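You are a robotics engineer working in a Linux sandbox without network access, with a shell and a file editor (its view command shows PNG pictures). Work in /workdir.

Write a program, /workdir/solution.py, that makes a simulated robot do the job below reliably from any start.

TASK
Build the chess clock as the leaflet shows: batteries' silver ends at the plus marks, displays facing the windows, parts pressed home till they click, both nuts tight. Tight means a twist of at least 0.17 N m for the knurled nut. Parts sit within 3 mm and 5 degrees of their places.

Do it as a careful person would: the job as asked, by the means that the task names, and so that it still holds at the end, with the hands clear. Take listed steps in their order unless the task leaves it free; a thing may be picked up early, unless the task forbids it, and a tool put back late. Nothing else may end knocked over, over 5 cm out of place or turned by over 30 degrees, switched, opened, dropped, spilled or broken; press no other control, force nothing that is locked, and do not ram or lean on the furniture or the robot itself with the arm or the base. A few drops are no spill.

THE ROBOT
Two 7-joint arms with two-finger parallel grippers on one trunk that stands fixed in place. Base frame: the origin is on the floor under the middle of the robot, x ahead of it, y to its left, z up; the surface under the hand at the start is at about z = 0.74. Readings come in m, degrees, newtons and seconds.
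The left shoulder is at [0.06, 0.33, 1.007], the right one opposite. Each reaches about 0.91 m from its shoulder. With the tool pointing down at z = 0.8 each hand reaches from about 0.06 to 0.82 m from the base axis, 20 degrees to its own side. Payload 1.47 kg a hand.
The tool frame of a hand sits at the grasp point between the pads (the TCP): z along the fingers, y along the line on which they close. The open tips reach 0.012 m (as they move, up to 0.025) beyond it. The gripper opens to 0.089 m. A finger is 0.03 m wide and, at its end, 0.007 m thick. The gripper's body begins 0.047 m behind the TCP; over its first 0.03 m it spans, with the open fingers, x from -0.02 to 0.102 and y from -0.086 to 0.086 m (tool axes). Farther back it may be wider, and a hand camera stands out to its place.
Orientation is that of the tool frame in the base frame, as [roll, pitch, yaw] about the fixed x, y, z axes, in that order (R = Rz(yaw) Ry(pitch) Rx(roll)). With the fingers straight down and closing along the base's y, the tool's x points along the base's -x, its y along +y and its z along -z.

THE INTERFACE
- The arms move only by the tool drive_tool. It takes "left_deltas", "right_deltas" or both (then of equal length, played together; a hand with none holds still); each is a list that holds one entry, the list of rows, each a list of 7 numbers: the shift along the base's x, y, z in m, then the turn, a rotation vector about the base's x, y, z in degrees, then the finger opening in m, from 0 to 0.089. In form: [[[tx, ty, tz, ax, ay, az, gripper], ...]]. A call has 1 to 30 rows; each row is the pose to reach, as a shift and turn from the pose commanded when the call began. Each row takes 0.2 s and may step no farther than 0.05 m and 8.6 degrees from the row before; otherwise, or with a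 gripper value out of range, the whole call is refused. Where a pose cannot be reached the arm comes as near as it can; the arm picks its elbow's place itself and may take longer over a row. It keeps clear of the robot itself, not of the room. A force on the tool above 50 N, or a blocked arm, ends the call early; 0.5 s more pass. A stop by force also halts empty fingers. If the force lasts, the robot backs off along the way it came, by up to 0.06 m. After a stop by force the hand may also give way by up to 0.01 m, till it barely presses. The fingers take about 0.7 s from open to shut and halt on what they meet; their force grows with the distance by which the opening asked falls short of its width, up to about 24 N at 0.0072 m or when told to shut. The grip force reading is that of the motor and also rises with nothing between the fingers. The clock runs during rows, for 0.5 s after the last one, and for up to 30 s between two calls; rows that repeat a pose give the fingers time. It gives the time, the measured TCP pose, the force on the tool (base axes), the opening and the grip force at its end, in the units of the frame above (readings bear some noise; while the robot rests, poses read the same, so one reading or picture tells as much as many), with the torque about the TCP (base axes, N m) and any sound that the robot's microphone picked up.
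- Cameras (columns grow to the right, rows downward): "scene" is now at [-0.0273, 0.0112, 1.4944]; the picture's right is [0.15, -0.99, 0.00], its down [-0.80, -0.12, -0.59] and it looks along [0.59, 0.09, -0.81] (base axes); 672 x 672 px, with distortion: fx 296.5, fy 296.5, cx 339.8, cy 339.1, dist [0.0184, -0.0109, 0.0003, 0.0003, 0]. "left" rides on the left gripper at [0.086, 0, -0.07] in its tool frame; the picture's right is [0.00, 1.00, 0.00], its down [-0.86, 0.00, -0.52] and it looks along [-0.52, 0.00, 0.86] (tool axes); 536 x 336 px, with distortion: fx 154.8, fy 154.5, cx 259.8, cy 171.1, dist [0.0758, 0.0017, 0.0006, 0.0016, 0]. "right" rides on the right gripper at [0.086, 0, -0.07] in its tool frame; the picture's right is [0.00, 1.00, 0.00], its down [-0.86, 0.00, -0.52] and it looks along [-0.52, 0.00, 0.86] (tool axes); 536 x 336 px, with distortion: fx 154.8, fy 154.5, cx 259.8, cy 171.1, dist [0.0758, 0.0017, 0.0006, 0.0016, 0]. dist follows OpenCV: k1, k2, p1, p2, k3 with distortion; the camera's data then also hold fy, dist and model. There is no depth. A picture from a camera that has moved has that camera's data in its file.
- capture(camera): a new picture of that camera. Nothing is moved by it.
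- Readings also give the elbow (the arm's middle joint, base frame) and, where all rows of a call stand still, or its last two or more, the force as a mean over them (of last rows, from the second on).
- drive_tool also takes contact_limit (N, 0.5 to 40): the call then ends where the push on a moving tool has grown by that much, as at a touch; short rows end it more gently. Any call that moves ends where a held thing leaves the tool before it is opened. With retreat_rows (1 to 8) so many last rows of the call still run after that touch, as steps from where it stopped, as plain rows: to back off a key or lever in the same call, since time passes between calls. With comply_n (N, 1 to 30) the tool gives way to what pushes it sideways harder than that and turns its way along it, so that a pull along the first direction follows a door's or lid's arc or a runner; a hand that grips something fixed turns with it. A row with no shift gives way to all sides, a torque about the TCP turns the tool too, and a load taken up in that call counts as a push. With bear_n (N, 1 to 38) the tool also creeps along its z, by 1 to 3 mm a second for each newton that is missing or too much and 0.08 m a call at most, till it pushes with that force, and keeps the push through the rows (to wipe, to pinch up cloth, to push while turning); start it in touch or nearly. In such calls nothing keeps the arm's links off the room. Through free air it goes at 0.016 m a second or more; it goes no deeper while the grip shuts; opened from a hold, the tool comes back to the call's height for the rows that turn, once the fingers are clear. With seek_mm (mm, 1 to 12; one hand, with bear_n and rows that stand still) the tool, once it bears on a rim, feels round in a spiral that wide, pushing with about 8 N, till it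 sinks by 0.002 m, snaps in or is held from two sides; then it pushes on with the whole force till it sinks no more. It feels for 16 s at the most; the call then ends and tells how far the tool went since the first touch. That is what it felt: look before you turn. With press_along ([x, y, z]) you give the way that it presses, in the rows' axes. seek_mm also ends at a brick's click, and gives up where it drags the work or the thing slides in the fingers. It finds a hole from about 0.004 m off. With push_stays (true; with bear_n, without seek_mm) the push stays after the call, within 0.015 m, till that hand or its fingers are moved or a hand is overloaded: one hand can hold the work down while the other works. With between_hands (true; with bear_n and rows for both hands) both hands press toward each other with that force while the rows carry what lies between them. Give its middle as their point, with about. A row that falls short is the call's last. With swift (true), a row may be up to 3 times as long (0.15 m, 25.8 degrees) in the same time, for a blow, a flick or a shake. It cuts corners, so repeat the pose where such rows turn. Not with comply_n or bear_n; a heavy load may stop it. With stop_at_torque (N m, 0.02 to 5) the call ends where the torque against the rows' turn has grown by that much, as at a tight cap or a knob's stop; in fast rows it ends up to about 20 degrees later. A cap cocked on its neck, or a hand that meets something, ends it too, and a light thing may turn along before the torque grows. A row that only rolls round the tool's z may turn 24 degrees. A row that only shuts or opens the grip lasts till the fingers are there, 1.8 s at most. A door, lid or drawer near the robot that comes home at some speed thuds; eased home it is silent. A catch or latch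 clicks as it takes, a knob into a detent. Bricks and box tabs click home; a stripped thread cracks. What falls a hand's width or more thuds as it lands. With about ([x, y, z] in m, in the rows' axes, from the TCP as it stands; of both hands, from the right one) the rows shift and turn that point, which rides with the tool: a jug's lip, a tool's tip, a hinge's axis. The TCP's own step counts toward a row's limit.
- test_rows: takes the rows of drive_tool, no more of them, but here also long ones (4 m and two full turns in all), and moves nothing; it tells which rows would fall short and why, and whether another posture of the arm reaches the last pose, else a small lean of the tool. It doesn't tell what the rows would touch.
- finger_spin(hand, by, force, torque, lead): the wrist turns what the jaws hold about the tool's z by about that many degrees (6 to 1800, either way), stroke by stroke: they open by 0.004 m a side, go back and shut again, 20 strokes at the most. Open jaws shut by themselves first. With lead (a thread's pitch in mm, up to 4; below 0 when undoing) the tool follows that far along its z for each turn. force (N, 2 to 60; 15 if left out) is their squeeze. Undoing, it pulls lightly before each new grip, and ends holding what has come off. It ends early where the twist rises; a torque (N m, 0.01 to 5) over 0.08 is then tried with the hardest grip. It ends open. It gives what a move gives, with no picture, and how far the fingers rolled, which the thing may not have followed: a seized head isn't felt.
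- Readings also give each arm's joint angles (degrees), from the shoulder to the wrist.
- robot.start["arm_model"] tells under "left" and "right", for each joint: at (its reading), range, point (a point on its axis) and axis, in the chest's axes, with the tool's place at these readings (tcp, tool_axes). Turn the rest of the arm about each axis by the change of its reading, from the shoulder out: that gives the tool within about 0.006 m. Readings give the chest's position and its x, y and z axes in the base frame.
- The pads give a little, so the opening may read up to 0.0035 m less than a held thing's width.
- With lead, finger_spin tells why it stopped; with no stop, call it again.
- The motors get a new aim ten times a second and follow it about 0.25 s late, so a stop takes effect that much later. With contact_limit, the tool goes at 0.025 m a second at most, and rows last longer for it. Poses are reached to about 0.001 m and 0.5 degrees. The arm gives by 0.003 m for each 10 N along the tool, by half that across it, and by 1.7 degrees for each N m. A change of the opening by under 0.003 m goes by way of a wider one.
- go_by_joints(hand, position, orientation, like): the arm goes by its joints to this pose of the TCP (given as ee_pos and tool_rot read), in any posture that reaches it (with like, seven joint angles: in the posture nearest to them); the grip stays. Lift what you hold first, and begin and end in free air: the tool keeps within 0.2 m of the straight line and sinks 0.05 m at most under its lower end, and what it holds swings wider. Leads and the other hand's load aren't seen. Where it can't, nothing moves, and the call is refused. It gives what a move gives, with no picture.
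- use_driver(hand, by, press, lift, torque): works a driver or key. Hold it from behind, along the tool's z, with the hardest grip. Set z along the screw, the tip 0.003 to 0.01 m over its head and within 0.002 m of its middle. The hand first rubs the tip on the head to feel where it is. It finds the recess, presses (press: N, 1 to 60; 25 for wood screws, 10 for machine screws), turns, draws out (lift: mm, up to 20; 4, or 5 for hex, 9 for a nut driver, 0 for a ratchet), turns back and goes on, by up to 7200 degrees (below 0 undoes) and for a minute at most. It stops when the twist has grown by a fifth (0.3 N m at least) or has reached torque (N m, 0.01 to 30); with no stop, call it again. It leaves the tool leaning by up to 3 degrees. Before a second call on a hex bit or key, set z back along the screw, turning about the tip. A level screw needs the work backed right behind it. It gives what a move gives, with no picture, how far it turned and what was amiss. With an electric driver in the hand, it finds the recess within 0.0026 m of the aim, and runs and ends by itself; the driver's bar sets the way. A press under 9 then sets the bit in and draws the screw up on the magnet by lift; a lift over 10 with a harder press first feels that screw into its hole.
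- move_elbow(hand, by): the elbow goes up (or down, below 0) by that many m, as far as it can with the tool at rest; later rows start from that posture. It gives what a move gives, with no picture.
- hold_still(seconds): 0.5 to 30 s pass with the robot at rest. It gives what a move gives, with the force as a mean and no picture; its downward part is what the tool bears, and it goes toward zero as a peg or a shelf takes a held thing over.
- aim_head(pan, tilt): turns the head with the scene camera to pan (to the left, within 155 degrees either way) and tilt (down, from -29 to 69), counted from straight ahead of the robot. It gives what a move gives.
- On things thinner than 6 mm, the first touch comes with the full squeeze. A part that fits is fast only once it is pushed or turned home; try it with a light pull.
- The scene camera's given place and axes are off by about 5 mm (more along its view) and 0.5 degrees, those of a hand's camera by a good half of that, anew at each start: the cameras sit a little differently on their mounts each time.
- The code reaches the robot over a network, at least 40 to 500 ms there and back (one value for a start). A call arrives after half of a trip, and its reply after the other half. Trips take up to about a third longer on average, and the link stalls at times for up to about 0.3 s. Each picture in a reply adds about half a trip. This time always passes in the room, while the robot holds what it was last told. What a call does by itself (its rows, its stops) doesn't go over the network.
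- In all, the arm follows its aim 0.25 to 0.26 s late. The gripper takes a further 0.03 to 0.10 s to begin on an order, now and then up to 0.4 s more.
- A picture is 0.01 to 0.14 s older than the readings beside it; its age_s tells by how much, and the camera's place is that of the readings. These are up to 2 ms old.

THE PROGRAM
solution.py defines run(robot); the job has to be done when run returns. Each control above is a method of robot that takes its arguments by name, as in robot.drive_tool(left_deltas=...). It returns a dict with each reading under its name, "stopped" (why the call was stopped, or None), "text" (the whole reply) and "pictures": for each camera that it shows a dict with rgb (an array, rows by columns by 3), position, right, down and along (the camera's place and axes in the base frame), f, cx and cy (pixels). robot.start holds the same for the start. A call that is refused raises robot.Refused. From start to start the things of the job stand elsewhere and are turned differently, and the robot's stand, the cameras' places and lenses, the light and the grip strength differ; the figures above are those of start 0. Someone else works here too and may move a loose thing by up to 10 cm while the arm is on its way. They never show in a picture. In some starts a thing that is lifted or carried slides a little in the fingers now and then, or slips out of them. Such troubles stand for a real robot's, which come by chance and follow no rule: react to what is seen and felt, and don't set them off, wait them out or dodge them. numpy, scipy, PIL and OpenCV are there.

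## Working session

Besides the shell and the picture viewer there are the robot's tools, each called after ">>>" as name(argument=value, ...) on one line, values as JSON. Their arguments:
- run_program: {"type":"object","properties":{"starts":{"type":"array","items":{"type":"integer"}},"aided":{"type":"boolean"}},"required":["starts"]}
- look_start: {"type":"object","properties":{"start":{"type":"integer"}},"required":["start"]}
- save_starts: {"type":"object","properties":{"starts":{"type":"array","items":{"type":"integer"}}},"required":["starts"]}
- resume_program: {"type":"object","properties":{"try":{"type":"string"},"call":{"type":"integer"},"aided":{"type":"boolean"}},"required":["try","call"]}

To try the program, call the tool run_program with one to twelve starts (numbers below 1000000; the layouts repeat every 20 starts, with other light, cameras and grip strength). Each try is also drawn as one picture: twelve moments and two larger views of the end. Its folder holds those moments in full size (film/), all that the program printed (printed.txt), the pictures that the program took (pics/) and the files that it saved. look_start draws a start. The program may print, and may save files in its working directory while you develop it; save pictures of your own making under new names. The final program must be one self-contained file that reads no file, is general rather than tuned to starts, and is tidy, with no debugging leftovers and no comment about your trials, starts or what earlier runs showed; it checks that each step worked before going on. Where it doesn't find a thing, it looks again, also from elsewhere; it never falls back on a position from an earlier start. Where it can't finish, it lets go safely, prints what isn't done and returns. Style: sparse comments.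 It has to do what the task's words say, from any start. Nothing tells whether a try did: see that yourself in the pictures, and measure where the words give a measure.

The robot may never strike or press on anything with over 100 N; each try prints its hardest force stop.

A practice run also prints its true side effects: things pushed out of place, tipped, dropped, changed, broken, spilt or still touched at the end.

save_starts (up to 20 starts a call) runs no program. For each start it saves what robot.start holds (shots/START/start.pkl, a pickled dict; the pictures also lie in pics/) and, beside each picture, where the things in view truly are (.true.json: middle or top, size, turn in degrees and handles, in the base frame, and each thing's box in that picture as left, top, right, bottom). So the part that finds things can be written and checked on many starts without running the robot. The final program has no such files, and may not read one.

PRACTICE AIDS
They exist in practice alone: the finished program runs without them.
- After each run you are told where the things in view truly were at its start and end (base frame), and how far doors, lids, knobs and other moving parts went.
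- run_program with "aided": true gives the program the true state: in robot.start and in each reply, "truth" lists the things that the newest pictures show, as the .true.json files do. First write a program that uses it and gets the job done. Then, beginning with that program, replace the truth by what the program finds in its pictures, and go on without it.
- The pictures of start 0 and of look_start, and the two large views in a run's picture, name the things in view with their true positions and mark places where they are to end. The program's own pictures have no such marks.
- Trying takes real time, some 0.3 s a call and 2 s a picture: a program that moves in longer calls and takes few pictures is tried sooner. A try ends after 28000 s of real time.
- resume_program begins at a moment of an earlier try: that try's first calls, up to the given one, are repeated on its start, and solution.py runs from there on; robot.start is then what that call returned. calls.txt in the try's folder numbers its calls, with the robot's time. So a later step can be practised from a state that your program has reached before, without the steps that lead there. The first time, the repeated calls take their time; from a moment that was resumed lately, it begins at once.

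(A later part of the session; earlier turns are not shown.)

```bash
cd /workdir; sed -n 420,482p src/h_job.py; cat src/f_plan.py
```

```text
                return self.finish(thing, seat)
            thing.misses = 0
            return self.fetch(thing, seat)
        hand, planner = thing.carrier, Planner(self.table, thing)
        steady = self.check_hold(hand, hand.look()) and not thing.misses
        if thing.misses < MISSES and (not steady or thing.name == 'buzzer'):
            self.present(hand, steady)
        seats = self.seats(thing, seat)
        cost, goal = planner.placing(hand, thing.place, hand.read('width'), seats)
        off_axis = thing.name == 'nut' and (norm(thing.place[:2, 3]) > 0.0025 or tilt_of(thing.place @ DOWN) > 4)
        _log('  onward', steady, round(cost, 1), off_axis)  #dbg
        bearable = (TOUCHING if thing.name == 'buzzer' else AWKWARD + 2) + 5 * thing.regrasps
        if cost < bearable and thing.misses < MISSES and not off_axis:
            thing.misses += 1
            return self.insert(hand, inv(self.board.pose) @ goal, not steady)
        holds = planner.free_holds(thing.place, hand.read('width'))
        thing.regrasps += 1
        return self.hand_over(hand, holds) if holds else self.set_down(hand, seats, sure=steady and not thing.fallen)

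    def fit_part(self, thing, seat):
        troubled = False
        thing.haunts = [self.board.pose @ seat]
        for _ in range(30):
            try:
                if troubled:
                    self.back_off()
                troubled = False
                if thing.carrier is self.board:
                    return
                self.advance(thing, seat)
            except Trouble as trouble:
                print(f'The {thing.name}: {trouble}.')
                _log('TROUBLE', thing.name, trouble)  #dbg
                troubled = True
        raise Defeat('too many attempts have failed')

    def withdraw(self):
        """Lets go of whatever is held and takes the hands away."""
        with suppress(Trouble):
            self.back_off()
        for hand in sorted(self.hands, key=lambda h: not h.loaded):
            with suppress(Trouble):
                if hand.loaded:
                    self.set_down(hand)
                self.park(hand)

    def build(self):
        steps = list(STEPS)
        try:
            self.prepare()
            while steps:
                name, at, yaw = steps[0]
                thing = next(t for t in self.table.things if t.name == name and t.carrier is not self.board)
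                self.fit_part(thing, pose(np.array(at) * MM, 90 * self.plus_side(at[1]) if name == 'battery' else yaw))
                del steps[0]
            print('The clock is built.')
        except (Trouble, Defeat) as reason:
            print(f'Stopped at the {steps[0][0]}: {reason}. Not fitted:', ', '.join(step[0] for step in steps))
        self.withdraw()


def run(robot):
    Job(robot).build()
# ---------------------------------------------------------------- choosing how to hold a part

HULL = np.array([[117, 18, -58], [117, -18, -58], [-62, 25, -80], [-62, -25, -80], [0, 68, -45], [0, -68, -45]]) * MM
CAMERA = np.array([0.086, 0, -0.07])
RELEASE = 0.004
TOUCHING, CRAMPED, AWKWARD, HOPELESS = 6, 9, 12, 90     # costs


@dataclass
class Grasp:
    cost: float
    hand: Hand = None
    tool: np.ndarray = None     # the tool's pose in the part's frame while it grips
    held: np.ndarray = None     # the part's pose in the tool's frame once it is lifted
    width: float = 0
    opening: float = 0


def equivalents(symmetry):
    return [pose(yaw=yaw) for yaw in range(0, 360, symmetry or 15)]


def holding(kind, offset, lean):
    """The tool's pose in the part's frame; leaning fingers hold it near their lower corner."""
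    aside, slope = 7 * np.sign(lean), np.radians(abs(lean))
    bite = min(kind.bite, (kind.pinch - kind.floor - 8 * np.sin(slope)) / np.cos(slope))
    back = tip_reach(kind.width * MM) - bite * MM
    return pose([offset * MM, 0, kind.pinch * MM], pitch=lean) @ shift(-aside * MM, 0, back) @ DOWN


@lru_cache(maxsize=None)
def usual_holds(kind):
    """The part's poses in the tool's frame when it is held straight, ever nearer to the finger tips."""
    return [inv(pose([0, 0, lift * MM], yaw) @ holding(kind, offset, 0)) for lift in (0, 2, 4)[:1 + 2 * (kind.bite > 3)]
            for offset in kind.offsets for yaw in range(0, 360, 180 if kind.symmetry else 45)]


def finger_tips(tool, width):
    return carry(tool, lattice([-0.015, 0.015], [-width / 2 - 0.008, width / 2 + 0.008], [tip_reach(width)]))


def pinches(kind, source):
    """All ways to pinch a part from above as it lies: cost, the tool's pose in the part's frame, and width."""
    down = -source[2, :3]
    axes = [UP] + [pose(yaw=yaw)[:3, 0] for yaw in range(0, 180, 90 if kind.symmetry else 30)]
    for axis, lean in product([a for a in axes if abs(a @ down) < 0.7], (0, 15, -15, 30, -30)):
        frame, across = np.eye(4), unit(np.cross(axis, down))
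        frame[:3, :3] = np.stack([across, axis, np.cross(across, axis)], 1) @ pose(pitch=lean)[:3, :3]
        x, y, z = carry(inv(frame), kind.shape.points).T
        depths = z.min() + np.array([3, 4, 5, 6, 8, 10, 12, 14, 17, 20]) * MM
        for centre, tip in product(np.linspace(x.min() - 0.012, x.max() + 0.012, 25), depths):
            inset = np.minimum(0.015 - np.abs(x - centre), tip - z)
            if inset.max() < 2 * MM:
                continue
            low, high = y[inset > -0.9 * MM].min(), y[inset > -0.9 * MM].max()
            overlap = min(inset[y < low + 0.05 * MM].max(), inset[y > high - 0.05 * MM].max(), 7 * MM)
            if overlap > 2 * MM and 0.003 < high - low < 0.075:
                cost = 0.016 / overlap + abs(lean) / 8 + 6 * abs(axis @ down) + 40 * abs(centre - x.mean())
                tool = frame @ shift(centre, (low + high) / 2, tip - tip_reach(high - low))
                yield from ((cost, tool @ turn, high - low) for turn in equivalents(180))


class Planner:
    def __init__(self, table, thing):
        self.table, self.kind, self.bodies = table, thing.kind, table.bodies(thing)
        self.width, self.symmetry, self.tried = self.kind.width * MM, thing.symmetry, thing.tried
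        self.settles = thing.name != 'timer'
        self.points = np.concatenate([carry(T, shape.points) for shape, T in self.bodies])

    def cost(self, hand, T, opening, rise):
        """How awkward it is to come down to this pose from that far above."""
        hull = carry(T, HULL)
        if T[2, 2] > -0.65 or hull[:, 2].min() < self.table.z + 0.008:
            return np.inf
        if not (hand.reaches(T) and hand.reaches(shift(z=rise) @ T)):
            return np.inf
        gap = gripper(opening).distance(carry(inv(T), self.points))
        hull = hull[:, None, :2] - self.table.walls[:, :2] - [0.3, 0] * (hull[:, None, 2:] - self.table.z)
        beyond = hull[..., 0][np.abs(hull[..., 1]) < 0.02].max(initial=-1)
        repeats = sum(norm((T - U)[:3, 3]) < 0.006 and np.abs(T - U).max() < 0.2 for U in self.tried)
        return (max(0, 1 - gap / 0.008) ** 2 * 3 + max(0, -gap) * 5000 + max(0, beyond + 0.02) * 150 + 4 * repeats
                + ((hand.posture(T)[3] - 180) / 150) ** 4 / 2)

    def placing(self, hand, held, width, seats):
        """The cost and pose of the best of these equally good seats."""
        lowest, options = finger_tips(inv(held), width)[:, 2].min() / MM, [(np.inf, seats[0])]
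        for short, seat in product({0, self.kind.short}, seats):
            if lowest + short > self.kind.floor - 2:
                tool = shift(z=short * MM) @ seat @ inv(held)
                options.append((short / 3 + self.cost(hand, tool, width + RELEASE, 0.09), seat))
        return min(options, key=first)

    def picking(self, hand, source, tool):
        """A part that is barely in reach is gripped askew; most parts settle between the pads as they lift."""
        options = [Grasp(np.inf)]
        for turn in equivalents(self.symmetry):
            for askew in (0, 3, -3, 6, -6, 9, -9):
                gripping = turn @ turned(tool, [np.radians(askew), 0, 0], UP * self.kind.pinch * MM)
                eye = carry(source @ gripping, CAMERA)
                blind = cast(self.bodies, eye, carry(source, [UP * self.kind.pinch * MM]) - eye)[0][0] < 1
                for play in (0.016, 0.008):
                    opening = self.width + play
                    cost = self.cost(hand, source @ gripping, opening, 0.1) + 0.008 / play + 2 * blind
                    cost += abs(askew) * (0.5 if self.settles else 2)
                    options.append(Grasp(cost, hand, gripping, inv(tool), self.width, opening))
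                if np.isfinite(options[-1].cost):
                    break
        return min(options, key=lambda grasp: grasp.cost)

    def best(self, hands, source, seats, leans=(0, 8, -8, 16, -16, 26, -26, 36, -36)):
        """The best grasp for a part that stands upright."""
        best = Grasp(np.inf)
        turns = equivalents(180 if self.kind.symmetry == 360 else 360)
        for lean, hand, offset, turn in product(leans, hands, self.kind.offsets, turns):
            tool = turn @ holding(self.kind, offset, lean)
            cost = abs(lean) / 6 + abs(offset) / 30
            if cost < best.cost:
                cost += self.placing(hand, inv(tool), self.width, seats)[0]
            if cost < best.cost:
                grasp = self.picking(hand, source, tool)
                grasp.cost += cost + norm(source[:3, 3] - hand.shoulder)
                best = min(best, grasp, key=lambda g: g.cost)
        return best

    def free_holds(self, held, width):
        """The usual holds, deepest first, that are left to the other hand while one holds the part like this."""
        points, holds = gripper(width).points[::3], usual_holds(self.kind)
        for part, margin in ((points[:, 2] > 0, 0.0015), (points[:, 2] < -0.02, 0.007)):
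            near = carry(inv(held), points[part])
            holds = [T for T in holds if gripper(self.width).distance(carry(T, near)) > margin]
        return holds

    def rescue(self, hands, source, seats):
        """The best grasp for a part in any attitude: to fit it, else to hand it over, else to get it clear."""
        best = Grasp(np.inf)
        for cost, tool, width in sorted(pinches(self.kind, source), key=first):
            if cost > best.cost:
                break
            T, tips = source @ tool, finger_tips(source @ tool, width)
            if tips[:, 2].min() < self.table.z + 0.0007:
                continue
            for hand, other in (hands, hands[::-1]):
                onward = self.placing(hand, inv(tool), width, seats[::1 + len(seats) // 6])[0]
                if onward > AWKWARD and cost + AWKWARD < best.cost:
                    holds = self.free_holds(inv(tool), width)[:4]
                    handed = min((self.placing(other, held, self.width, seats[:2])[0] for held in holds), default=np.inf)
                    onward = AWKWARD + (min(handed, 6) if holds else AWKWARD)
                if cost + onward < best.cost and cast(self.bodies, T[:3, 3], tips - T[:3, 3])[0].min() > 1.02:
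                    for play in (0.012, 0.006):
                        total = cost + onward + 2 * self.cost(hand, T, width + play, 0.08) + 0.008 / play
                        best = min(best, Grasp(total, hand, tool, inv(tool), width, width + play), key=lambda g: g.cost)
        return best

    def slides(self, source, way):
        """The moves that are open to a part in this direction, each with a cost for how hemmed in it then is."""
        shape = self.kind.shape
        outline = carry(source, shape.points[::3]) + 0.001 * UP
        obstacles = self.points[self.points[:, 2] > max(outline[:, 2].min(), self.table.z) + 0.0015]
        for move in np.outer([0.01, 0.025, 0.045, 0.065, 0.085, 0.1], way):
            overlap = -min(s.distance(carry(inv(T), outline + move)) for s, T in self.bodies)
            if overlap > 0.0012 or self.table.inland(outline + move).min() < 0.02:
                return
            near = carry(inv(source), obstacles - move)
            yield np.sqrt(((near > shape.low - 0.02) & (near < shape.high + 0.02)).all(1).sum()) + 30 * norm(move), move

    def shoves(self, hands, source):
        """Pushes with shut fingers that move a hemmed-in part: cost, hand, the tool's first pose, and the move."""
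        outline, middle = carry(source, self.kind.shape.points), carry(source, self.kind.shape.middle)
        bottom, level = max(outline[:, 2].min(), self.table.z), source[:, np.abs(source[2, :3]).argmin()]
        heights = (0.0012, 0.0092)[:1 + int(outline[:, 2].max() > bottom + 0.012)]
        for yaw in np.degrees(np.arctan2(level[1], level[0])) + np.arange(0, 360, 30):
            way = pose(yaw=yaw)[:3, 0]
            behind, slides = middle + way * (((outline - middle) @ way).min() - 0.01), list(self.slides(source, way))
            for hand, turn, aside, height in product(hands * bool(slides), (90, -90), (0, 0.01, -0.01), heights):
                T = pose([*behind[:2], bottom + height + tip_reach(0)], yaw + turn) @ shift(aside) @ DOWN
                effort = 0
                for cost, move in [(np.inf, 0 * way)] + slides:
                    effort = max(effort, self.cost(hand, shift(*move) @ T, 0, 0.08))
                    if effort > TOUCHING:
                        break
                    yield cost + effort + 100 * (abs(aside) + height), hand, T, move
```

```bash
cd /workdir; cat src/e_robot.py src/g_scout.py
```

```text
# ---------------------------------------------------------------- the robot

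ARM_SPAN, WRIST_BACK, WRIST_ASIDE = 0.636, 0.247, 0.076


class Rig:
    """The robot and its latest readings."""

    def __init__(self, robot):
        self.robot, self.reading, self.clicked = robot, dict(robot.start), False
        self.hands = [Hand(self, 'left', 1), Hand(self, 'right', -1)]

    def call(self, control, **arguments):
        try:
            reply = getattr(self.robot, control)(**arguments)
        except self.robot.Refused as refusal:
            raise Trouble(f'{control} was refused: {refusal}') from refusal
        self.reading.update(reply)
        self.clicked |= any(line.startswith('heard') and ('snap' in line or 'click' in line)
                            for line in reply['text'].splitlines())
        return reply

    def look(self, camera, mount, bias=0.0):
        picture = self.call('capture', camera=camera)['pictures'][camera]
        picture = {**picture, 'position': np.add(picture['position'], bias)}
        return View(picture, mount, [(gripper(hand.read('width')), hand.pose) for hand in self.hands])


class Hand:
    """A posture is x, y, z, the camera's bearing from the shoulder's side, and the lean about x and y."""

    def __init__(self, rig, side, sign):
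        self.rig, self.side, self.sign = rig, side, sign
        self.shoulder = np.add(rig.reading['chest position'], rig.reading['arm_model'][side]['point'][0])
        self.mount, self.bias = np.zeros(6), np.zeros(3)
        self.aim, self.opening, self.loaded = self.pose, min(self.read('width'), 0.089), False

    def read(self, name):
        return self.rig.reading[f'{self.side}_{name}']

    @property
    def pose(self):
        return pose(self.read('ee_pos') + self.bias, *self.read('tool_rot')[::-1])

    def look(self):
        return self.rig.look(self.side, self.mount, self.bias)

    def azimuth(self, at):
        return np.degrees(np.arctan2(at[1] - self.shoulder[1], at[0] - self.shoulder[0]))

    def posture(self, T):
        lean = unit(np.cross(-UP, T[:3, 2])) * tilt_of(T @ DOWN)
        yaw = yaw_of(turned(T, -np.radians(lean)) @ DOWN)
        return np.array([*T[:3, 3], (yaw - self.azimuth(T[:3, 3])) % 360, *lean[:2]])

    def posed(self, posture):
        return turned(pose(posture[:3], posture[3] + self.azimuth(posture)) @ DOWN, np.radians([*posture[4:], 0]))

    def radial(self, azimuth, radius, z, lean=0.0):
        """The pose with a straight wrist and the fingers leaning outward."""
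        return pose([*self.shoulder[:2], z], azimuth) @ pose([radius, 0, 0], 180, lean) @ DOWN

    def span(self, T):
        flange = T[:3, 3] - WRIST_BACK * T[:3, 2] - self.shoulder
        along = flange @ T[:3, 2]
        return np.hypot(along, norm(flange - along * T[:3, 2]) - WRIST_ASIDE)

    def reaches(self, T):
        return 0.15 < self.span(T) < ARM_SPAN and 25 < self.posture(T)[3] < 335

    def within_reach(self, T):
        """The pose, drawn in toward the shoulder as far as is needed."""
        inward = unit((self.shoulder - T[:3, 3]) * (1, 1, 0))
        for _ in range(4):
            T = shift(*inward * max(0, self.span(T) - ARM_SPAN - 0.004)) @ T
        return T

    def strain(self, T):
        """How awkward a pose is in which the hand meets the other one in the air."""
        ahead, outward, up = T[:3, 2] * (1, self.sign, 1)
        if not self.reaches(T) or abs(ahead) > 0.55 or outward > 0.1 or up > 0.1:
            return np.inf
        return ((self.posture(T)[3:5].sum() - 180) / 110) ** 4 + 3 * abs(ahead)

    def drive(self, poses, opening=None, **options):
        """Plays the poses as rows; gives the reason if they did not run to their end."""
        self.opening = self.opening if opening is None else opening
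        rows = [[*(T[:3, 3] - self.aim[:3, 3]), *np.degrees(rotvec_of(T @ inv(self.aim))), self.opening]
                for T in poses]
        reply = self.rig.call('drive_tool', **{f'{self.side}_deltas': [np.array(rows).tolist()]}, **options)
        fell_short = 'out of reach' in reply['text']
        self.aim = self.pose if reply['stopped'] or fell_short or 'bear_n' in options else poses[-1]
        if self.loaded and self.read('width') < 0.002:
            raise Trouble('it has left the fingers')
        if 'left the tool' in (reply['stopped'] or ''):
            return self.drive(poses[np.abs(poses - self.aim).sum((1, 2)).argmin():], **options)
        if fell_short and norm((self.pose - poses[-1])[:3, 3]) > 0.008:
            return 'out of reach'
        return reply['stopped']

    def path(self, waypoints, step):
        here, poses = self.posture(self.aim), []
        by_joint = 180 + self.sign * self.read('joint angles')[6]
        here[3] = by_joint + wrap(here[3] - by_joint)
        for there in map(self.posture, waypoints):
            count = int(norm(there[:3] - here[:3]) / step) + 1
            while True:
                leg = [self.posed(p) for p in np.linspace(here, there, count + 1)]
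                if all(norm(rotvec_of(b @ inv(a))) < np.radians(7.9) for a, b in zip(leg, leg[1:])):
                    break
                count += 1 + count // 8
            here, poses = there, poses + leg[1:]
        return poses

    def play(self, poses, opening=None, **options):
        """Like drive, for any number of poses."""
        calls = (self.drive(poses[begin:begin + 22], opening, **options) for begin in range(0, len(poses), 22))
        return next(filter(None, calls), None)

    def go(self, *waypoints, opening=None, step=0.035):
        waypoints = [self.within_reach(T) for T in waypoints]
        stopped = self.play([self.within_reach(T) for T in self.path(waypoints, step)] + [waypoints[-1]] * 2, opening)
        if stopped:
            raise Trouble(f'the {self.side} hand did not arrive: {stopped}')

    def approach(self, goal, tolerance=0.0007):
        """Moves gently to the goal until the measured pose agrees with it; tells whether the way was free."""
        for attempt in range(6):
            if self.play(self.path([goal @ shift(z=-0.002), goal], 0.005) + [goal], contact_limit=6):
                return False
            error, turn = (self.pose - goal)[:3, 3], rotvec_of(self.pose @ inv(goal))
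            if norm(error * (1, 1, 0.6)) < tolerance and norm(turn) < 8 * tolerance:
                break
            self.aim = shift(*0.6 * error) @ turned(goal, 0.5 * turn)
        _log('  settled', attempt, (error / MM).round(1), np.degrees(turn).round(2))  #dbg
        return True

    def lower(self, distance, limit, step):
        """Goes down until the push reaches the limit; tells whether it did."""
        goal = shift(z=-distance) @ self.aim
        return bool(self.drive(self.path([goal], max(step, distance / 27)) + [goal] * 2, contact_limit=limit))

    def rise(self, distance):
        self.go(shift(z=min(distance / 2, 0.01)) @ self.aim, shift(z=distance) @ self.aim, step=0.015)

    def probe(self, distance):
        """Goes down a little; gives the force with which something then bears the tool up."""
        self.drive([shift(z=-distance) @ self.aim] * 5)
        force = np.array(self.read('mean force'))
        return force[2] * (force[2] > 0.55 + 0.2 * norm(force[:2]))

    def torque_about(self, point):
        return self.read('ft_torque') + np.cross(self.pose[:3, 3] - point, self.read('mean force'))

    def untwist(self):
        """Brings the upper arm's roll, which drifts from move to move, back to its middle."""
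        roll = self.sign * (self.posture(self.aim)[3] - 180)
        like = [float(-self.sign * self.azimuth(self.aim[:3, 3])), 10, 0, 100, 0, 75, float(roll)]
        with suppress(Trouble):
            self.rig.call('go_by_joints', hand=self.side, position=self.read('ee_pos'),
                          orientation=self.read('tool_rot'), like=like)
            self.aim = self.pose

    def travel(self, goal, height, opening=None):
        """Goes up to that height, across and down again."""
        if abs(self.read('joint angles')[2]) > (70 if self.loaded else 35):
            self.rise(max(0, height + 0.04 - self.aim[2, 3]))
            self.untwist()
        up, over = (shift(z=max(0, height - T[2, 3])) @ T for T in (self.aim, goal))
        if opening is not None and self.aim[2, 3] < height - 0.01:
            self.go(up)
        self.go(up, over, goal, opening=opening)

    def grip(self, opening):
        self.loaded = False
        self.drive([self.aim] * 2, opening)


# ---------------------------------------------------------------- looking around

CLEAR = 0.105


class Scout:
    """Moves the hands over the table and keeps track of what is on it."""

    def __init__(self, robot):
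        self.rig, self.table = Rig(robot), Table()
        self.hands, self.board = self.rig.hands, self.table.board
        self.head_mount = np.zeros(6)
        self.board_views = []

    def load(self, hand):
        return next((thing for thing in self.table.things if thing.carrier is hand), None)

    def park(self, hand):
        rest = hand.radial(45 * hand.sign, 0.36, self.table.z + 0.26)
        if norm((hand.aim - rest)[:3, 3]) > 0.02:
            hand.travel(rest, self.table.z + 0.2)

    def bring(self, hand, goal, opening=None):
        """Takes the hand over everything on the table to the goal, with the other hand out of the way."""
        self.park(self.other(hand))
        load = self.load(hand)
        hang = 0.025 if load is None else max(0.025, hand.pose[2, 3] - carry(load.pose, load.shape.corners)[:, 2].min())
        hand.travel(goal, self.table.z + CLEAR + hang, opening)

    def sneak(self, hand, goal, opening):
        """Like bring, but stopping at a touch once the fingers are among the things; tells whether the way was free."""
        self.bring(hand, shift(z=max(0, self.table.z + CLEAR + 0.025 - goal[2, 3])) @ goal, opening)
        return hand.approach(goal, np.inf)

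    def other(self, hand):
        return self.hands[hand is self.hands[0]]

    def overview(self):
        for hand in self.hands:
            self.park(hand)
        return self.rig.look('scene', self.head_mount)

    def find_large(self, wanted):
        for pan, tilt in ((0, 52), (20, 58), (-20, 58)):
            self.rig.call('aim_head', pan=pan, tilt=tilt)
            view = self.overview()
            self.table.search(view, [0.55, 0], 0.66, [t for t in wanted if t.place is None], close=False)
            if all(thing.place is not None for thing in wanted):
                return view
        raise Trouble('not found: ' + ', '.join(t.name for t in wanted if t.place is None))

    def calibrate(self, hand):
        """Finds how the hand's camera sits on its mount from views of the board; gives the board's pose."""
        centre = self.board.pose[:3, 3] + 0.03 * UP
        outward = np.radians(4) * unit(np.cross(centre - hand.shoulder, UP))
        ring = [(50, -12, 0.06), (100, 18, -0.06), (155, -12, -0.06), (205, 18, 0.06), (260, -12, 0.06), (310, 10, -0.06)]
        views, poses = [], []
        for bearing, lean, aside in ring:
            T = pose(centre, hand.azimuth(centre) + bearing, lean) @ DOWN @ shift(-0.035, aside, -0.105)
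            for _ in range(10):
                goal = shift(z=max(0, self.table.z + CLEAR + 0.02 - T[2, 3])) @ T
                T = turned(T, outward, centre)
                if hand.reaches(goal):
                    self.bring(hand, goal, 0.0)
                    view = hand.look()
                    guess = self.table.locate(view, self.board, [self.board.pose], 0.04)[1]
                    result = fit([(BOARD, SAME)], guess, [(view, SAME, [])], np.array([0.01, 0.01, 0.01, 0.5, 0.5, 10]),
                                 (6, 5, 4, 3, 2))
                    _log('  view', round(result.support, 2), result.count, _d(result.pose))  #dbg
                    if result.support > 0.65:
                        views.append(view)
                        poses.append(result.pose)
                    break
        if len(views) < 4:
            raise Trouble(f'the {hand.side} camera does not make out the board')
        design = np.vstack([np.hstack([np.eye(3), -view.camera[:3, :3]]) for view in views])
        solution = np.linalg.lstsq(design, np.concatenate([T[:3, 3] for T in poses]), rcond=None)[0]
        hand.mount[:3] += solution[3:]
        result = fit([(BOARD, SAME)], pose(solution[:3], yaw_of(poses[0])), [(view, SAME, []) for view in views],
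                     np.array([0.01, 0.01, 0.01, 0, 0, 10]), (4, 3, 2, 2, 2, 2), [hand.mount])
        _log('calibrated', hand.side, round(result.support, 2), _d(result.pose), _d(twist(hand.mount)))  #dbg
        self.board_views += [(view, result.pose) for view in views]
        return result.pose

    def prepare(self):
        self.find_large([self.board])
        coarse = self.board.pose
        self.board.place = self.calibrate(self.hands[0])
        self.table.z = self.board.pose[2, 3]
        second = self.hands[1]
        second.bias += (self.board.pose - self.calibrate(second))[:3, 3]
        second.aim = shift(*second.bias) @ second.aim
        view = self.overview()
        self.head_mount[:3] += (self.board.pose - coarse)[:3, 3] @ view.camera[:3, :3]
        fit([(BOARD, SAME)], self.board.pose, [(view, SAME, [])], np.zeros(6), mounts=[self.head_mount])
        _log('head', _d(twist(self.head_mount)))  #dbg
        self.table.chart(self.find_large([t for t in self.table.missing() if t.large]))
        for _ in self.sweep(self.board.middle, 0.5, 16):
            if not self.table.missing():
                break

    def look_over(self, spot, hand=None, height=CLEAR + 0.03):
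        hand = hand or min(self.hands, key=lambda h: norm(spot - h.shoulder) + 0.15 * norm(spot - h.aim[:3, 3]))
        radius = np.clip(norm((spot - hand.shoulder)[:2]), 0.32, 0.9)
        for lean in range(0, 41, 5):
            goal = hand.radial(hand.azimuth(spot), radius, self.table.z, lean) @ shift(-0.03, 0, -0.17)
            goal[2, 3] = max(goal[2, 3], self.table.z + height)
            if hand.reaches(goal):
                break
        self.bring(hand, goal, 0.0)
        view = hand.look()
        self.table.update(view, spot, 0.12)
        return view

    def sweep(self, near, spread, looks):
        """Looks at the table patch by patch, the likeliest first; yields each view and its patch's middle."""
        table, inland = self.table, self.table.inland(self.table.surface)
        promise = np.where(table.bare, 0.02, 1) * np.exp(-norm(table.surface - near) / spread) * (inland > 0.02)
        for _ in range(looks):
            for shape, T in table.bodies():
                local = carry(inv(T), table.surface)[:, :2]
                promise[((local > shape.low[:2] - 0.01) & (local < shape.high[:2] + 0.01)).all(1)] = 0
            spot = max(table.surface[inland > 0.04][::23], key=lambda s: promise @ (norm(table.surface - s) < 0.11))
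            view = self.look_over(spot)
            _log('looked', spot[:2], 'missing', [t.name for t in table.missing()])  #dbg
            yield view, spot
            away = norm(table.surface - spot)
            seen = view.sees(table.surface, table.bodies()) & view.inside(view.pixels(table.surface), 15)
            promise *= np.where(seen & (away < 0.18), 0.05, np.where(away < 0.11, 0.5, 1))

    def survey(self, thing, spot):
        """Looks at the spot from three sides; gives the thing's pose if it lies there in any attitude."""
        hand, planner, views = min(self.hands, key=lambda h: norm(spot - h.shoulder)), Planner(self.table, thing), []
        lowest = max(spot[2] + min(thing.shape.radius, 0.06) + 0.04, self.table.z + 0.06)
        for bearing in sorted((75, 180, 285), reverse=bool(hand.posture(hand.aim)[3] > 180)):
            for lean, rise in product((0, 15, 30), (0, 0.025, 0.05, 0.08)):
                goal = hand.radial(hand.azimuth(spot), max(0.25, norm((spot - hand.shoulder)[:2])), lowest + rise, lean)
                goal = goal @ pose(yaw=180 - bearing) @ shift(-0.025)
                if planner.cost(hand, shift(z=-0.01) @ goal, 0.0, 0.05) < 2.5:
                    if not self.sneak(hand, goal, 0.0):
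                        hand.rise(0.02)
                    views.append(hand.look())
                    for neighbour in self.table.around(views[-1], spot, 0.1, 0.6):
                        self.table.track(views[-1], neighbour)
                    break
        return self.table.resolve(views, thing, spot) if len(views) > 1 else None

    def find(self, thing):
        """Looks for a thing that has been moved or has fallen."""
        table, near = self.table, thing.last_seen
        if not thing.fallen and thing.large:
            self.find_large([thing])
        elif not thing.fallen and near is not None:
            self.look_over(near)
        elif thing.fallen:
            thing.place = self.survey(thing, np.array([*near[:2], table.z + 0.02]))
        if thing.place is not None:
            return
        table.chart(self.overview())
        tried = []
        for view, middle in self.sweep(self.board.middle if near is None else near, 0.12, 16):
            spots = table.surface[norm(table.surface - middle) < 0.18] + 0.008 * UP
            for spot in tried:
                spots = spots[norm(spots - spot) > 0.04]
            sign, spot = table.trace([view], thing, spots)
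            _log('  trace', round(sign, 2), spot, _true(thing.name, spot, SAME))  #dbg
            if thing.place is None and sign > 0.08:
                thing.fallen, thing.place = True, self.survey(thing, spot)
                tried.append(spot)
            if thing.place is not None:
                return
        raise Defeat('it is nowhere to be seen')

    def follow_board(self, hand):
        """Measures the board's pose anew, from where the hand is if it can; gives the view that showed it."""
        view = hand.look()
        if self.table.track(view, self.board):
            return view
        for aside in (0, 0.08, -0.08):
            view = self.look_over(self.board.middle + [0, aside, 0], hand, 0.22)
            if self.table.track(view, self.board, 0.11, 48):
                return view
        raise Trouble('the board is not where it was')

    def plus_side(self, y):
        """1 or -1: toward which end of the board's y this battery holder has its plus mark."""
        leads = []
        for view, T in self.board_views:
            ends = [view.brightness(carry(T, np.array([[13 + arm, y + 22 * side, 10.3] for arm in (-3, 3)]) * MM), [(BOARD, T)])
                    for side in SIDES]
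            leads.append(ends[0] - ends[1])
        _log('plus', np.round(leads, 2))  #dbg
        return np.sign(np.nansum(leads))

    def orient_top(self, view, thing):
        """Tells from the corner holes which way round the top panel lies; False if the view doesn't show it."""
        sides = [view.brightness(carry(thing.pose, np.array([[x, 40 * side, 5.1] for x in (-87, 87)]) * MM),
                                 self.table.bodies(thing)) for side in SIDES]
        _log('corner holes', np.round(sides, 2))  #dbg
        if sides[1] < 0.7 * sides[0]:
            thing.place = thing.place @ pose(yaw=180)
        return min(sides) < 0.7 * max(sides)
```

```bash
cd /workdir; cat src/d_world.py src/b_models.py; cat src/z_debug.py
```

```text
# ---------------------------------------------------------------- what is on the table

@dataclass(frozen=True)
class Kind:
    shape: Shape
    hue: int
    symmetry: int = 360     # the turn after which it looks the same; 0 if round
    width: float = 0        # mm between the pads
    pinch: float = 0        # mm from its underside up to where it is held
    bite: float = 0         # mm that the finger tips reach beyond that
    floor: float = 0        # mm from its underside up to the lowest place for a finger
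    depth: float = 0        # mm from first touching its place to being home
    offsets: tuple = (0,)   # mm along it where it may be held
    short: float = 0        # mm short of home where it stays by itself if let go


KINDS = {
    'board': Kind(BOARD, GREEN),
    'rack': Kind(RACK, WARM),
    'stand': Kind(STAND, WARM),
    'tray': Kind(TRAY, WARM, 180),
    'buzzer': Kind(BUZZER, BLACK, 0, 15, 12.5, 5, 7, 6),
    'timer': Kind(TIMER, BLUE, 180, 16, 9, 3, 5.8, 5.6, (6.5, -6.5)),
    'battery': Kind(BATTERY, BLUE, 360, 14, 7, 3, 2, 12, (7, -7), 5),
    'display': Kind(DISPLAY, BLACK, 360, 7, 30, 9, 15, 6),
    'window panel': Kind(WINDOW_PANEL, WARM, 180, 4, 46, 4.5, 41.5, 50, (24, -24), 20),
    'long panel': Kind(LONG_PANEL, WARM, 180, 4, 42, 8, 25, 50, (25, -25, 40, -40), 20),
    'short panel': Kind(SHORT_PANEL, WARM, 180, 4, 42, 8, 25, 50, short=20),
    'top panel': Kind(TOP_PANEL, WARM, 360, 14, 13, 6.5, 6, 14),
    'nut': Kind(NUT, WARM, 0, 25, 9, 4.5, 2, 9),
    'yellow button': Kind(button_shape('yellow', 17), WARM, 0, 17, 9, 5, 2, 8),
    'red button': Kind(button_shape('red', 17), RED, 0, 17, 9, 5, 2, 8),
    'black button': Kind(button_shape('black', 30), BLACK, 0, 30, 9, 5, 2, 8),
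    'white button': Kind(button_shape('ivory', 30), WHITE, 0, 30, 9, 5, 2, 8),
}
HOLDS = {
    'rack': [('window panel', 0, 0, 4), ('long panel', 0, 50, 4), ('short panel', 52, -50, 4),
             ('short panel', -52, -50, 4)],
    'stand': [('display', 43, 0, 3), ('display', -43, 0, 3)],
}
LOOSE = ['top panel', 'battery', 'battery', 'timer', 'black button', 'buzzer', 'white button', 'red button',
         'nut', 'nut', 'yellow button', 'tray']
WALLS = ('window panel', 'long panel', 'short panel')
ON_TABLE = np.array([0.01, 0.01, 0, 0, 0, 10])
ANY_WAY = np.array([0.01, 0.01, 0.01, 10, 10, 10])


class Thing:
    """place is relative to what carries it, if anything does, and None while it is not found.

    A fallen thing may lie in any attitude; its haunts are poses that it is likely to drop into.
    tried holds the tool poses in which the hand could not get at it.
    """

    def __init__(self, name, carrier=None, place=None):
        self.name, self.kind, self.shape = name, KINDS[name], KINDS[name].shape
        self.large, self.symmetry = self.shape.radius > 0.06, self.kind.symmetry
        self.carrier, self.place = carrier, place
        self.last_seen, self.fallen, self.haunts, self.tried = None, False, [], []
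        self.misses = self.regrasps = 0

    @property
    def pose(self):
        if self.carrier is None or self.place is None:
            return self.place
        return None if self.carrier.pose is None else self.carrier.pose @ self.place

    @property
    def middle(self):
        return carry(self.pose, self.shape.middle)

    def put(self, carrier, place):
        self.carrier, self.place = carrier, place

    def lose(self, fallen=False):
        self.last_seen, self.fallen, self.symmetry = self.middle, fallen, self.kind.symmetry
        self.put(None, None)

    def places(self):
        """Its place and the like-looking ones: a display facing backward, a fallen button or nut upside down."""
        axes = [UP] * (self.name == 'display') + [SAME[0, :3]] * (self.fallen and self.name.endswith(('button', 'nut')))
        return [self.place] + [self.place @ turned(SAME, np.pi * axis, self.shape.centre[0]) for axis in axes]

    def most_upright(self, T):
        """Of the poses that look the same as this one, the most upright."""
        if self.kind.symmetry == 0:
            return T @ pose(yaw=np.degrees(np.arctan2(T[2, 1], T[2, 0])))
        rolls = [np.arctan2(-T[2, 1], T[2, 2])] if self.name == 'battery' else [0, np.pi * (self.name in WALLS)]
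        return min((T @ turned(SAME, [roll, 0, 0], self.shape.middle) for roll in rolls), key=tilt_of)


class Table:
    def __init__(self):
        self.z = 0.74
        self.board = Thing('board')
        self.things = [self.board]
        for name, parts in HOLDS.items():
            holder = Thing(name)
            self.things += [holder] + [Thing(n, holder, shift(*np.array(at) * MM)) for n, *at in parts]
        self.things += [Thing(name) for name in LOOSE]
        self.map = self.surface = self.bare = self.walls = None

    def bodies(self, *without):
        return [(t.shape, t.pose) for t in self.things
                if t.pose is not None and t not in without and t.carrier not in without]

    def members(self, thing, T=SAME):
        return [(thing.shape, T)] + [(t.shape, T @ t.place) for t in self.things if t.carrier is thing]

    def missing(self):
        return [t for t in self.things if t.place is None and not t.fallen]

    def locate(self, view, thing, guesses, radius):
        """The best score and pose for the thing, from guesses that are up to radius off."""
        size, middle = thing.shape.radius, thing.shape.middle
        centre = np.array([*carry(guesses[0], middle)[:2], self.z + 0.008])
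        cell = max(size / 36, norm(centre - view.eye) / view.lens[0, 0] * 0.55)
        plan = Plan(view, centre, radius + 1.7 * size + 8 * cell + 0.01, cell, self.bodies(thing))

        def trial(T, turn=0):
            T = turned(T, np.radians(turn) * UP, carry(T, middle))
            score, move = plan.match(self.members(thing, T), thing.kind.hue)
            return score, shift(*move) @ T

        best = max(map(trial, guesses), key=first)
        if len(guesses) > 1:
            best = max((trial(best[1], turn) for turn in (0, -3, 3, -6, 6)), key=first)
        return best

    def refine(self, view, thing, T, reach=4):
        reaches = (*range(reach if thing.large else 4, 1, -1), 2)
        return fit(self.members(thing), T, [(view, SAME, self.bodies(thing))], ON_TABLE, reaches)

    def orient(self, view, thing, margin=0.0):
        """Turns the thing end for end if its colours suit the view better that way."""
        pivot = thing.shape.centre[0]
        half_turn = turned(SAME, np.pi * UP, pivot)
        if thing.name == 'battery':
            lead = silveriness(view, thing.pose) - silveriness(view, thing.pose @ half_turn)
        else:
            cell = 0.7 * norm(thing.middle - view.eye) / view.lens[0, 0]
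            others = self.bodies(thing, thing.carrier or thing)
            plan = Plan(view, carry(thing.pose, pivot), 1.6 * thing.shape.radius, cell, others)
            lead = plan.prefers(self.members(thing, thing.pose), self.members(thing, thing.pose @ half_turn))
        _log('  orient', thing.name, round(lead, 2))  #dbg
        if lead < -margin:
            thing.place = thing.place @ half_turn

    def track(self, view, thing, radius=0.01, turn=8):
        """Measures anew a thing that has moved and turned no more than that; tells whether it was found."""
        result = self.refine(view, thing, thing.pose)
        guesses = [turned(thing.pose, np.radians(yaw) * UP, thing.middle) for yaw in range(-turn, turn + 1, 8)]
        if result.support < 0.75:
            score, T = self.locate(view, thing, guesses, radius)
            for guess in [T] * (score > 0.45) + guesses * (turn == 8):
                result = max(result, self.refine(view, thing, guess, 8), key=lambda r: r.support * min(r.count, result.count))
        _log('track', thing.name, round(result.support, 2), result.count, _d(inv(thing.pose) @ result.pose))  #dbg
        _show(view, self.members(thing, result.pose), self.bodies(thing), thing.name)  #dbg
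        if result.support > 0.55:
            thing.place = result.pose
        return result.support > 0.55

    def around(self, view, centre, radius, share):
        """The things that stand near centre with that share of them in sight."""
        standing = [t for t in self.things if t.carrier is None and t.place is not None and not t.fallen]
        return [t for t in standing if norm(t.middle - centre) < radius + t.shape.radius / 2
                and view.sees(carry(t.pose, t.shape.points[::5]), self.bodies(t)).mean() > share]

    def search(self, view, centre, radius, wanted, close=True):
        """Looks in one view for the wanted things; round things of one hue compete."""
        plan = Plan(view, np.array([*centre[:2], self.z + 0.008]), radius, 0.002 if close else 0.004, self.bodies())
        rivals = [Thing(name) for name, kind in KINDS.items() for t in wanted
                  if kind.hue == t.kind.hue and kind.symmetry == t.kind.symmetry == 0]
        options = []
        for thing in {t.name: t for t in rivals + wanted}.values():
            kind, size = thing.kind, np.sort(thing.shape.high - thing.shape.low)
            for spot, area, rgb in plan.blobs(kind.hue):
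                if 0.25 < area / (size[1] * size[2]) < 4 and (not close or self.inland(spot) > 0.008):
                    guesses = [pose([*spot[:2], self.z], yaw) for yaw in range(0, kind.symmetry or 1, 12)]
                    score, T = self.locate(view, thing, guesses, 0.5 * thing.shape.radius)
                    if score > 0.58:
                        result = self.refine(view, thing, T)
                        _log('  option', thing.name, round(score, 2), round(result.support, 2), spot[:2].round(3))  #dbg
                        options.append(((score + result.support) / 2 if close else score, result.pose, thing.name, spot))
        taken = []
        for score, T, name, spot in sorted(options, key=first, reverse=True):
            thing = next((t for t in wanted if t.name == name and t.place is None), None)
            if close and score < 0.68 or any(norm(spot - s) < 0.012 for s in taken):
                continue
            taken.append(spot)
            if thing:
                _log('found', thing.name, round(score, 2), T[:2, 3].round(3), round(yaw_of(T)), round(tilt_of(T)))  #dbg
                thing.put(None, T)
                for part in self.things:
                    if thing in (part, part.carrier) and part.kind.symmetry == 360:
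                        self.orient(view, part)

    def update(self, view, centre, radius):
        """Checks the things around centre against a close view, and looks there for missing ones."""
        obscured = any(thing.fallen and thing.place is None for thing in self.things)
        for thing in self.around(view, centre, radius, 0.7):
            if not self.track(view, thing) and thing is not self.board and not obscured:
                thing.lose()
        for large in (True, False):
            wanted = [t for t in self.missing() if t.large == large]
            if wanted:
                self.search(view, centre, 0.2, wanted)

    def evidence(self, view, thing, centre, radius, cell):
        """Evidence for the thing, leaving out what is seen past the table's edge."""
        result = Evidence(view, centre, radius, cell, self.bodies(thing))
        ground = view.eye + result.rays * (self.z - view.eye[2]) / np.minimum(result.rays[:, 2:], -1e-6)
        result.gain[(self.inland(ground) < 0.012) & np.isinf(result.depth)] = 0
        return result

    def trace(self, views, thing, spots):
        """How strong the best sign of a fallen thing is among the spots, and where it is."""
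        shape, centre = thing.shape, spots.mean(0)
        radius, cell = norm(spots - centre).max() + shape.radius, np.sort(shape.high - shape.low)[1] / 8
        signs = np.sqrt([self.evidence(view, thing, centre, radius, cell).around(spots, shape) for view in views]).mean(0) ** 2
        patch = (signs >= 0.5 * signs.max()) & (norm(spots - spots[signs.argmax()]) < 1.6 * shape.radius)
        return signs.max(), spots[patch].mean(0)

    def resolve(self, views, thing, spot):
        """The pose of a thing that lies near the spot in any attitude, or None."""
        shape, hub, known = thing.shape, thing.shape.centre[0], self.bodies(thing)
        ticks = np.linspace(-1, 1, 31) * (0.04 + shape.radius)
        seed = self.trace(views, thing, lattice(spot[0] + ticks, spot[1] + ticks, self.z + np.arange(0.004, 0.09, 0.004)))[1]
        evidence = [self.evidence(view, thing, seed, 1.6 * shape.radius + 0.012, shape.radius / 13) for view in views]
        area = np.prod(np.sort(shape.high - shape.low)[1:]) * len(views)
        stride, shots = np.repeat([0.15 + 4 * shape.radius, 1.5], 3), [(view, SAME, known) for view in views]

        def score(T):
            return sum(e.support(shape, T) for e in evidence) / area

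        def merit(option):
            bonus, result = option
            points = carry(result.pose, shape.points)
            room = min(points[:, 2].min() - self.z, *(s.distance(carry(inv(T), points)) for s, T in known))
            sunk = max(0, -room - 0.0015) * all(apart(shape, T, result.pose) > 0.005 for T in thing.haunts)
            return bonus + result.support + 0.3 * score(result.pose) + 0.25 * np.log(result.count + 1) - 60 * sunk

        def variants(T):
            """Fits from this start: freely, and, which is likelier, at rest on what lies beneath."""
            above = carry(T, shape.middle) + 0.01 * UP
            floors = {self.z, max(self.z, above[2] - cast(known, above, -UP[None])[0][0])}
            starts = [(0, T, ANY_WAY)] + [(0.1, grounded(shape, T, z), ON_TABLE) for z in floors if np.abs(T[2, :3]).max() > 0.9999]
            return [(bonus, fit([(shape, SAME)], start, shots, slack)) for bonus, start, slack in starts]

        attitudes = [twist([0, 0, 0, *v]) for v in Rotation.random(150, 0).as_rotvec()]
        rough = climb(score, shape, [centred(shape, T, at) for T in attitudes for at in (seed, spot)], 2 * stride * ANY_WAY, 1)[0]
        middle = carry(rough, shape.middle)
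        starts = climb(score, shape, [rough] + [centred(shape, T, middle) for T in attitudes], stride * ANY_WAY, 3)
        for pitch, roll in [(0, 0), (90, 0), (180, 0), (-90, 0), (0, 90), (0, -90)][:6 if thing.kind.symmetry else 3]:
            level = max((centred(shape, pose(yaw=yaw, pitch=pitch, roll=roll), middle) for yaw in range(0, 360, 15)), key=score)
            starts += climb(score, shape, [level], stride * ANY_WAY * [1, 1, 1, 0, 0, 1], 1)
        if not thing.kind.symmetry:
            starts += [pose(carry(rough, hub), yaw, 90) @ shift(*-hub) for yaw in range(0, 360, 30)]
        options = [option for T in starts for option in variants(T)]
        options += [(0.12, fit([(shape, SAME)], T, shots, ON_TABLE)) for T in thing.haunts
                    if norm((T[:3, 3] - spot)[:2]) < ticks[-1]]
        rough = max(options, key=merit)[1].pose
        options += [option for axis in np.eye(3) for option in variants(rough @ turned(SAME, np.pi * axis, hub))]
        best = max(options, key=merit)[1]
        for o in sorted(options, key=merit)[-3:]: _log('  resolve', o[0], round(merit(o), 2), round(o[1].support, 2), o[1].count, round(score(o[1].pose), 2), carry(o[1].pose, shape.middle), round(tilt_of(o[1].pose)), _true(thing.name, carry(o[1].pose, shape.middle), SAME))  #dbg
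        for v in views: _show(v, [(shape, best.pose)], known, 'fell')  #dbg
        if best.count > 80 and best.support + min(2 * score(best.pose), 0.3) > 0.85:
            return thing.most_upright(best.pose)
        return None

    def inland(self, points):
        """How far the points are from the table's edge."""
        plan, distances = self.map
        cells = np.clip(np.rint((points - plan.grid[0, 0]) / plan.cell).astype(int), 0, len(distances) - 1)
        return distances[cells[..., 0], cells[..., 1]]

    def chart(self, view):
        """Maps the table top around the board, and takes what bounds it at the far side for walls."""
        plan = Plan(view, self.board.pose[:3, 3], 0.8, 0.004, self.bodies())
        r, g, b = np.moveaxis(cv2.blur(plan.rgb, (3, 3)), -1, 0)
        even = cv2.morphologyEx(g, cv2.MORPH_GRADIENT, square(3)) < 0.07
        bare = (plan.hue != HIDDEN) & even & (np.abs(r - b) < 0.08 * g) & (g > 0.7) & (g < 1.4)
        bare = cv2.morphologyEx(bare.astype(np.uint8), cv2.MORPH_OPEN, square(4))
        covered = cv2.dilate(bare, square(5)) | cv2.dilate(plan.known.astype(np.uint8), square(9))
        outline = max(cv2.findContours(covered, cv2.RETR_EXTERNAL, cv2.CHAIN_APPROX_NONE)[0], key=cv2.contourArea)
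        top = cv2.drawContours(np.zeros_like(bare), [outline], -1, 1, -1)
        top = cv2.morphologyEx(top, cv2.MORPH_CLOSE, square(25))
        self.map = plan, cv2.distanceTransform(top, cv2.DIST_L2, 3) * plan.cell
        self.surface, self.bare = (a[::2, ::2][top[::2, ::2] > 0] for a in (plan.grid, bare > 0))
        self.walls = plan.grid[:-1][top[:-1] > top[1:]]
        self.top, self.plan, self.baremap = top, plan, bare  #dbg


def square(size):
    return np.ones((size, size), np.uint8)


def silveriness(view, T):
    """How well the top of a battery's silver end fits at this pose: warmer than the table, but less so than wood."""
    points = lattice(np.arange(14.5, 23), [-13, 13, -3, -1, 1, 3], [14]) * MM
    red, _, blue = np.log(np.abs(view.colours(view.pixels(carry(T, points)))) + 4).T
    warmth = (red - blue).reshape(-1, 6)
    warmth = warmth[:, 2:] - warmth[:, :2].min(1, keepdims=True)
    return np.clip(np.minimum(warmth, 0.42 - warmth), -0.05, 0.15).mean()


# ---------------------------------------------------------------- the kit
# Each origin is the middle of the underside. The board's x points from the windows to the studs.

SIDES = (1, -1)
STEMS = ((30, 0), (-30, 0), (0, 52), (0, -52))


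def board_solids():
    yield box('green', 0, 0, 4, 10, 89.7, 183.7)
    yield box('black', 0, 24, 10, 18, 16, 16)
    yield box('hole', 0, 24, 18, 18.01, 8.6, 8.6)
    yield box('black', 0, -14, 10, 18, 18, 24)
    for x, y in STEMS:
        yield box('black', x, y, 10, 52, 10, 10)
        yield disc('white', x, y, 52, 74, 6.4)
    for s in SIDES:
        yield box('black', -30, 44 * s, 10, 18, 8, 38)
        yield box('hole', -30, 44 * s, 18, 18.01, 2.2, 32.6)
        yield box('hole', 6.3 * s, -14, 18, 18.01, 1.9, 19.2)
        yield box('black', 27.5, 42 * s, 10, 12, 8, 52)
        yield disc('steel', 40, 87 * s, 60, 74, 6)
        for e in SIDES:
            yield box('green', 38 * e, 85 * s, 10, 60, 13.7, 13.7)
            yield box('groove', 39 * e, 80.49 * s, 10, 60.01, 4.7, 5)
            yield box('groove', 33.24 * e, 86 * s, 10, 60.01, 4.5, 4.7)
            yield box('steel', 27.5, 42 * s + 26.8 * e, 23.9, 24, 11, 2)
            yield box('white', 13, 42 * s + 22 * e, 10, 10.2, 2.3, 8.5)
            for x in (19.3, 35.7):
                yield box('groove', x, 42 * s + 17 * e, 10, 18, 1.2, 5.5)


def button_shape(colour, diameter):
    return Shape(disc(colour, 0, 0, 0, 13, diameter - 0.4), disc(colour, 0, 0, 13, 16, diameter - 4.5),
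                 disc('hole', 0, 0, -0.01, 0, 6.8))


BOARD = Shape(*board_solids())
BUZZER = Shape(disc('black', 0, 0, 5.6, 16.3, 15), box('plug', 0, 0, 0, 5.6, 8, 8), disc('white', 0, 0, 16.3, 16.5, 2.6))
TIMER = Shape(box('blue', 0, 0, 8, 10, 24, 16), box('black', 0, 0, 10, 13.2, 12.4, 10),
              *(box('black', 0, 6.3 * s, 5.6, 8, 20, 2.4) for s in SIDES),
              *(box('brass', 0, 6.3 * s, 0, 5.6, 18.6, 1) for s in SIDES))
BATTERY = Shape(rod('blue', -25.2, 9.9, 7, 14), rod('steel', 9.9, 24.1, 7, 14), rod('steel', 24.1, 25.2, 7, 5))
DISPLAY = Shape(box('black', 0, 0, 6, 38, 52, 7), box('lcd', 0, -3.5, 10.5, 35, 48, 0.2),
                box('brass', 0, 0, 0, 6, 32, 1.6))
LONG_PANEL = Shape(box('wood', 0, 0, 0, 50, 163, 4))
SHORT_PANEL = Shape(box('wood', 0, 0, 0, 50, 69.6, 4))
WINDOW_PANEL = Shape(box('wood', 0, 0, 0, 13, 163, 4), box('wood', 0, 0, 37, 50, 163, 4),
                     box('wood', 0, 0, 13, 37, 42, 4), *(box('wood', 74.25 * s, 0, 13, 37, 14.5, 4) for s in SIDES))
TOP_PANEL = Shape(box('wood', 0, 0, 0, 5, 194, 100), box('wood', 0, 0, 5, 19, 34, 14),
                  *(disc('hole', y, x, 5, 5.01, 9.1) for x, y in STEMS),
                  *(disc('hole', 87 * s, 40, 5, 5.01, 7.3) for s in SIDES))
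NUT = Shape(disc('brass', 0, 0, 5, 13, 24.4), disc('brass', 0, 0, 0, 5, 15), disc('hole', 0, 0, 13, 13.01, 6.5))
RACK = Shape(box('rack', 0, -0.5, 0, 16, 190, 125))
STAND = Shape(box('rack', 0, 0, 0, 9, 160, 36))
TRAY = Shape(box('rack', 0, 0, 0, 6, 76, 70))


def tip_reach(opening):
    """How far the finger tips stand beyond the TCP."""
    return np.sqrt(0.055 ** 2 - (opening / 2 - 0.009) ** 2) - 0.030


@lru_cache(maxsize=None)
def _gripper(width):
    tip = tip_reach(width * MM) / MM
    solids = [box('white', 7, 0, -160, -47, 66, 106), box('black', 78, 0, -112, -74, 80, 36),
              box('black', -42, 0, -120, -80, 40, 50)]
    for s in SIDES:
        solids += [box('black', 0, s * (width / 2 + 3.6), tip - 43, tip, 30.6, 7.2),
                   box('black', 0, s * (width / 2 + 10.4), tip - 52, tip - 8, 18, 6.4),
                   box('black', 0, s * (width / 2 + 8), tip - 76, tip - 43, 30, 12),
                   box('black', 0, s * (width / 2 + 24), tip - 76, tip - 52, 18, 22),
                   box('black', 0, s * (width / 2.6 + 43), tip - 100, tip - 62, 18, 22)]
    return Shape(*solids)


def gripper(opening):
    return _gripper(round(opening / MM))




import pickle as _pickle  #dbg
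class _Recorder:  #dbg
    def __init__(self, robot):  #dbg
        self._r, self.start, self.Refused, self.n = robot, robot.start, robot.Refused, 0  #dbg
        self._f = open('record.pkl', 'wb'); self._dump('start', {}, robot.start)  #dbg
    def _dump(self, name, args, o):  #dbg
        o = dict(o); o['pictures'] = {c: {k: v for k, v in p.items() if k != 'rgb'} for c, p in o.get('pictures', {}).items()}  #dbg
        _pickle.dump((name, args, o), self._f); self._f.flush()  #dbg
    def __getattr__(self, name):  #dbg
        def f(**a):  #dbg
            o = getattr(self._r, name)(**a); self._dump(name, a, o); self.n += 1; _N[0] = self.n  #dbg
            if name == 'capture': _TRUTH[:] = o.get('truth') or []  #dbg
            extra = [l for l in o['text'].split('\n') if l.split(':')[0] not in self.start and 'joints allow' not in l and 'mean' not in l[:40] and l.strip()]  #dbg
            opt = {k: (round(v, 2) if isinstance(v, float) else v) for k, v in a.items() if 'deltas' not in k and k != 'press_along'}  #dbg
            if name != 'capture' and (extra or opt):  #dbg
                s = a.get('hand') or ('left' if 'left_deltas' in a else 'right')  #dbg
                print(f'   [{self.n}] {name[:6]} {s[0]} {opt} F{o[s + "_ft_force"]} w{o[s + "_width"]}', ' | '.join(extra)[:420])  #dbg
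            return o  #dbg
        return f  #dbg
_N = [0]  #dbg
def _log(*a): print(f'[{_N[0]}]', *a)  #dbg
def _d(T): return ' '.join(f'{v:.2f}' for v in [*(T[:3, 3] / MM), *np.degrees(rotvec_of(T))])  #dbg
def _show(view, bodies, others, tag):  #dbg
    nm = {id(k.shape): n for n, k in KINDS.items()}; B = lambda l: [(nm[id(s)], T) for s, T in l]  #dbg
    if _SAVE: _pickle.dump((_N[0], view._n, tag, view.given, view.mount, view._rob, B(bodies), B(others)), _SAVE[0]); _SAVE[0].flush()  #dbg
_SAVE, _TRUTH = [], []  #dbg
def _true(name, at, frame):  #dbg
    c = [np.array(t['centre']) - at for t in _TRUTH if name.split()[-1] in t['name'] and 'centre' in t]  #dbg
    return 'true-est ' + str((min(c, key=norm) @ frame[:3, :3] / MM).round(1)) if c else ''  #dbg
_look = Rig.look  #dbg
def _look2(self, *a):  #dbg
    v = _look(self, *a); v._n = _N[0]; v._rob = [(h.read('width'), h.pose) for h in self.hands]; return v  #dbg
Rig.look = _look2  #dbg
_run = run  #dbg
def run(robot):  #dbg
    import contextlib, traceback; _SAVE.append(open('shows.pkl', 'wb'))  #dbg
    np.set_printoptions(precision=4, suppress=True, linewidth=200)  #dbg
    with open('log.txt', 'w', buffering=1) as f, contextlib.redirect_stdout(f):  #dbg
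        try: _run(_Recorder(robot))  #dbg
        except Exception: print(traceback.format_exc())  #dbg
    print(''.join(open('log.txt').readlines()[-2:])[-300:])  #dbg
```

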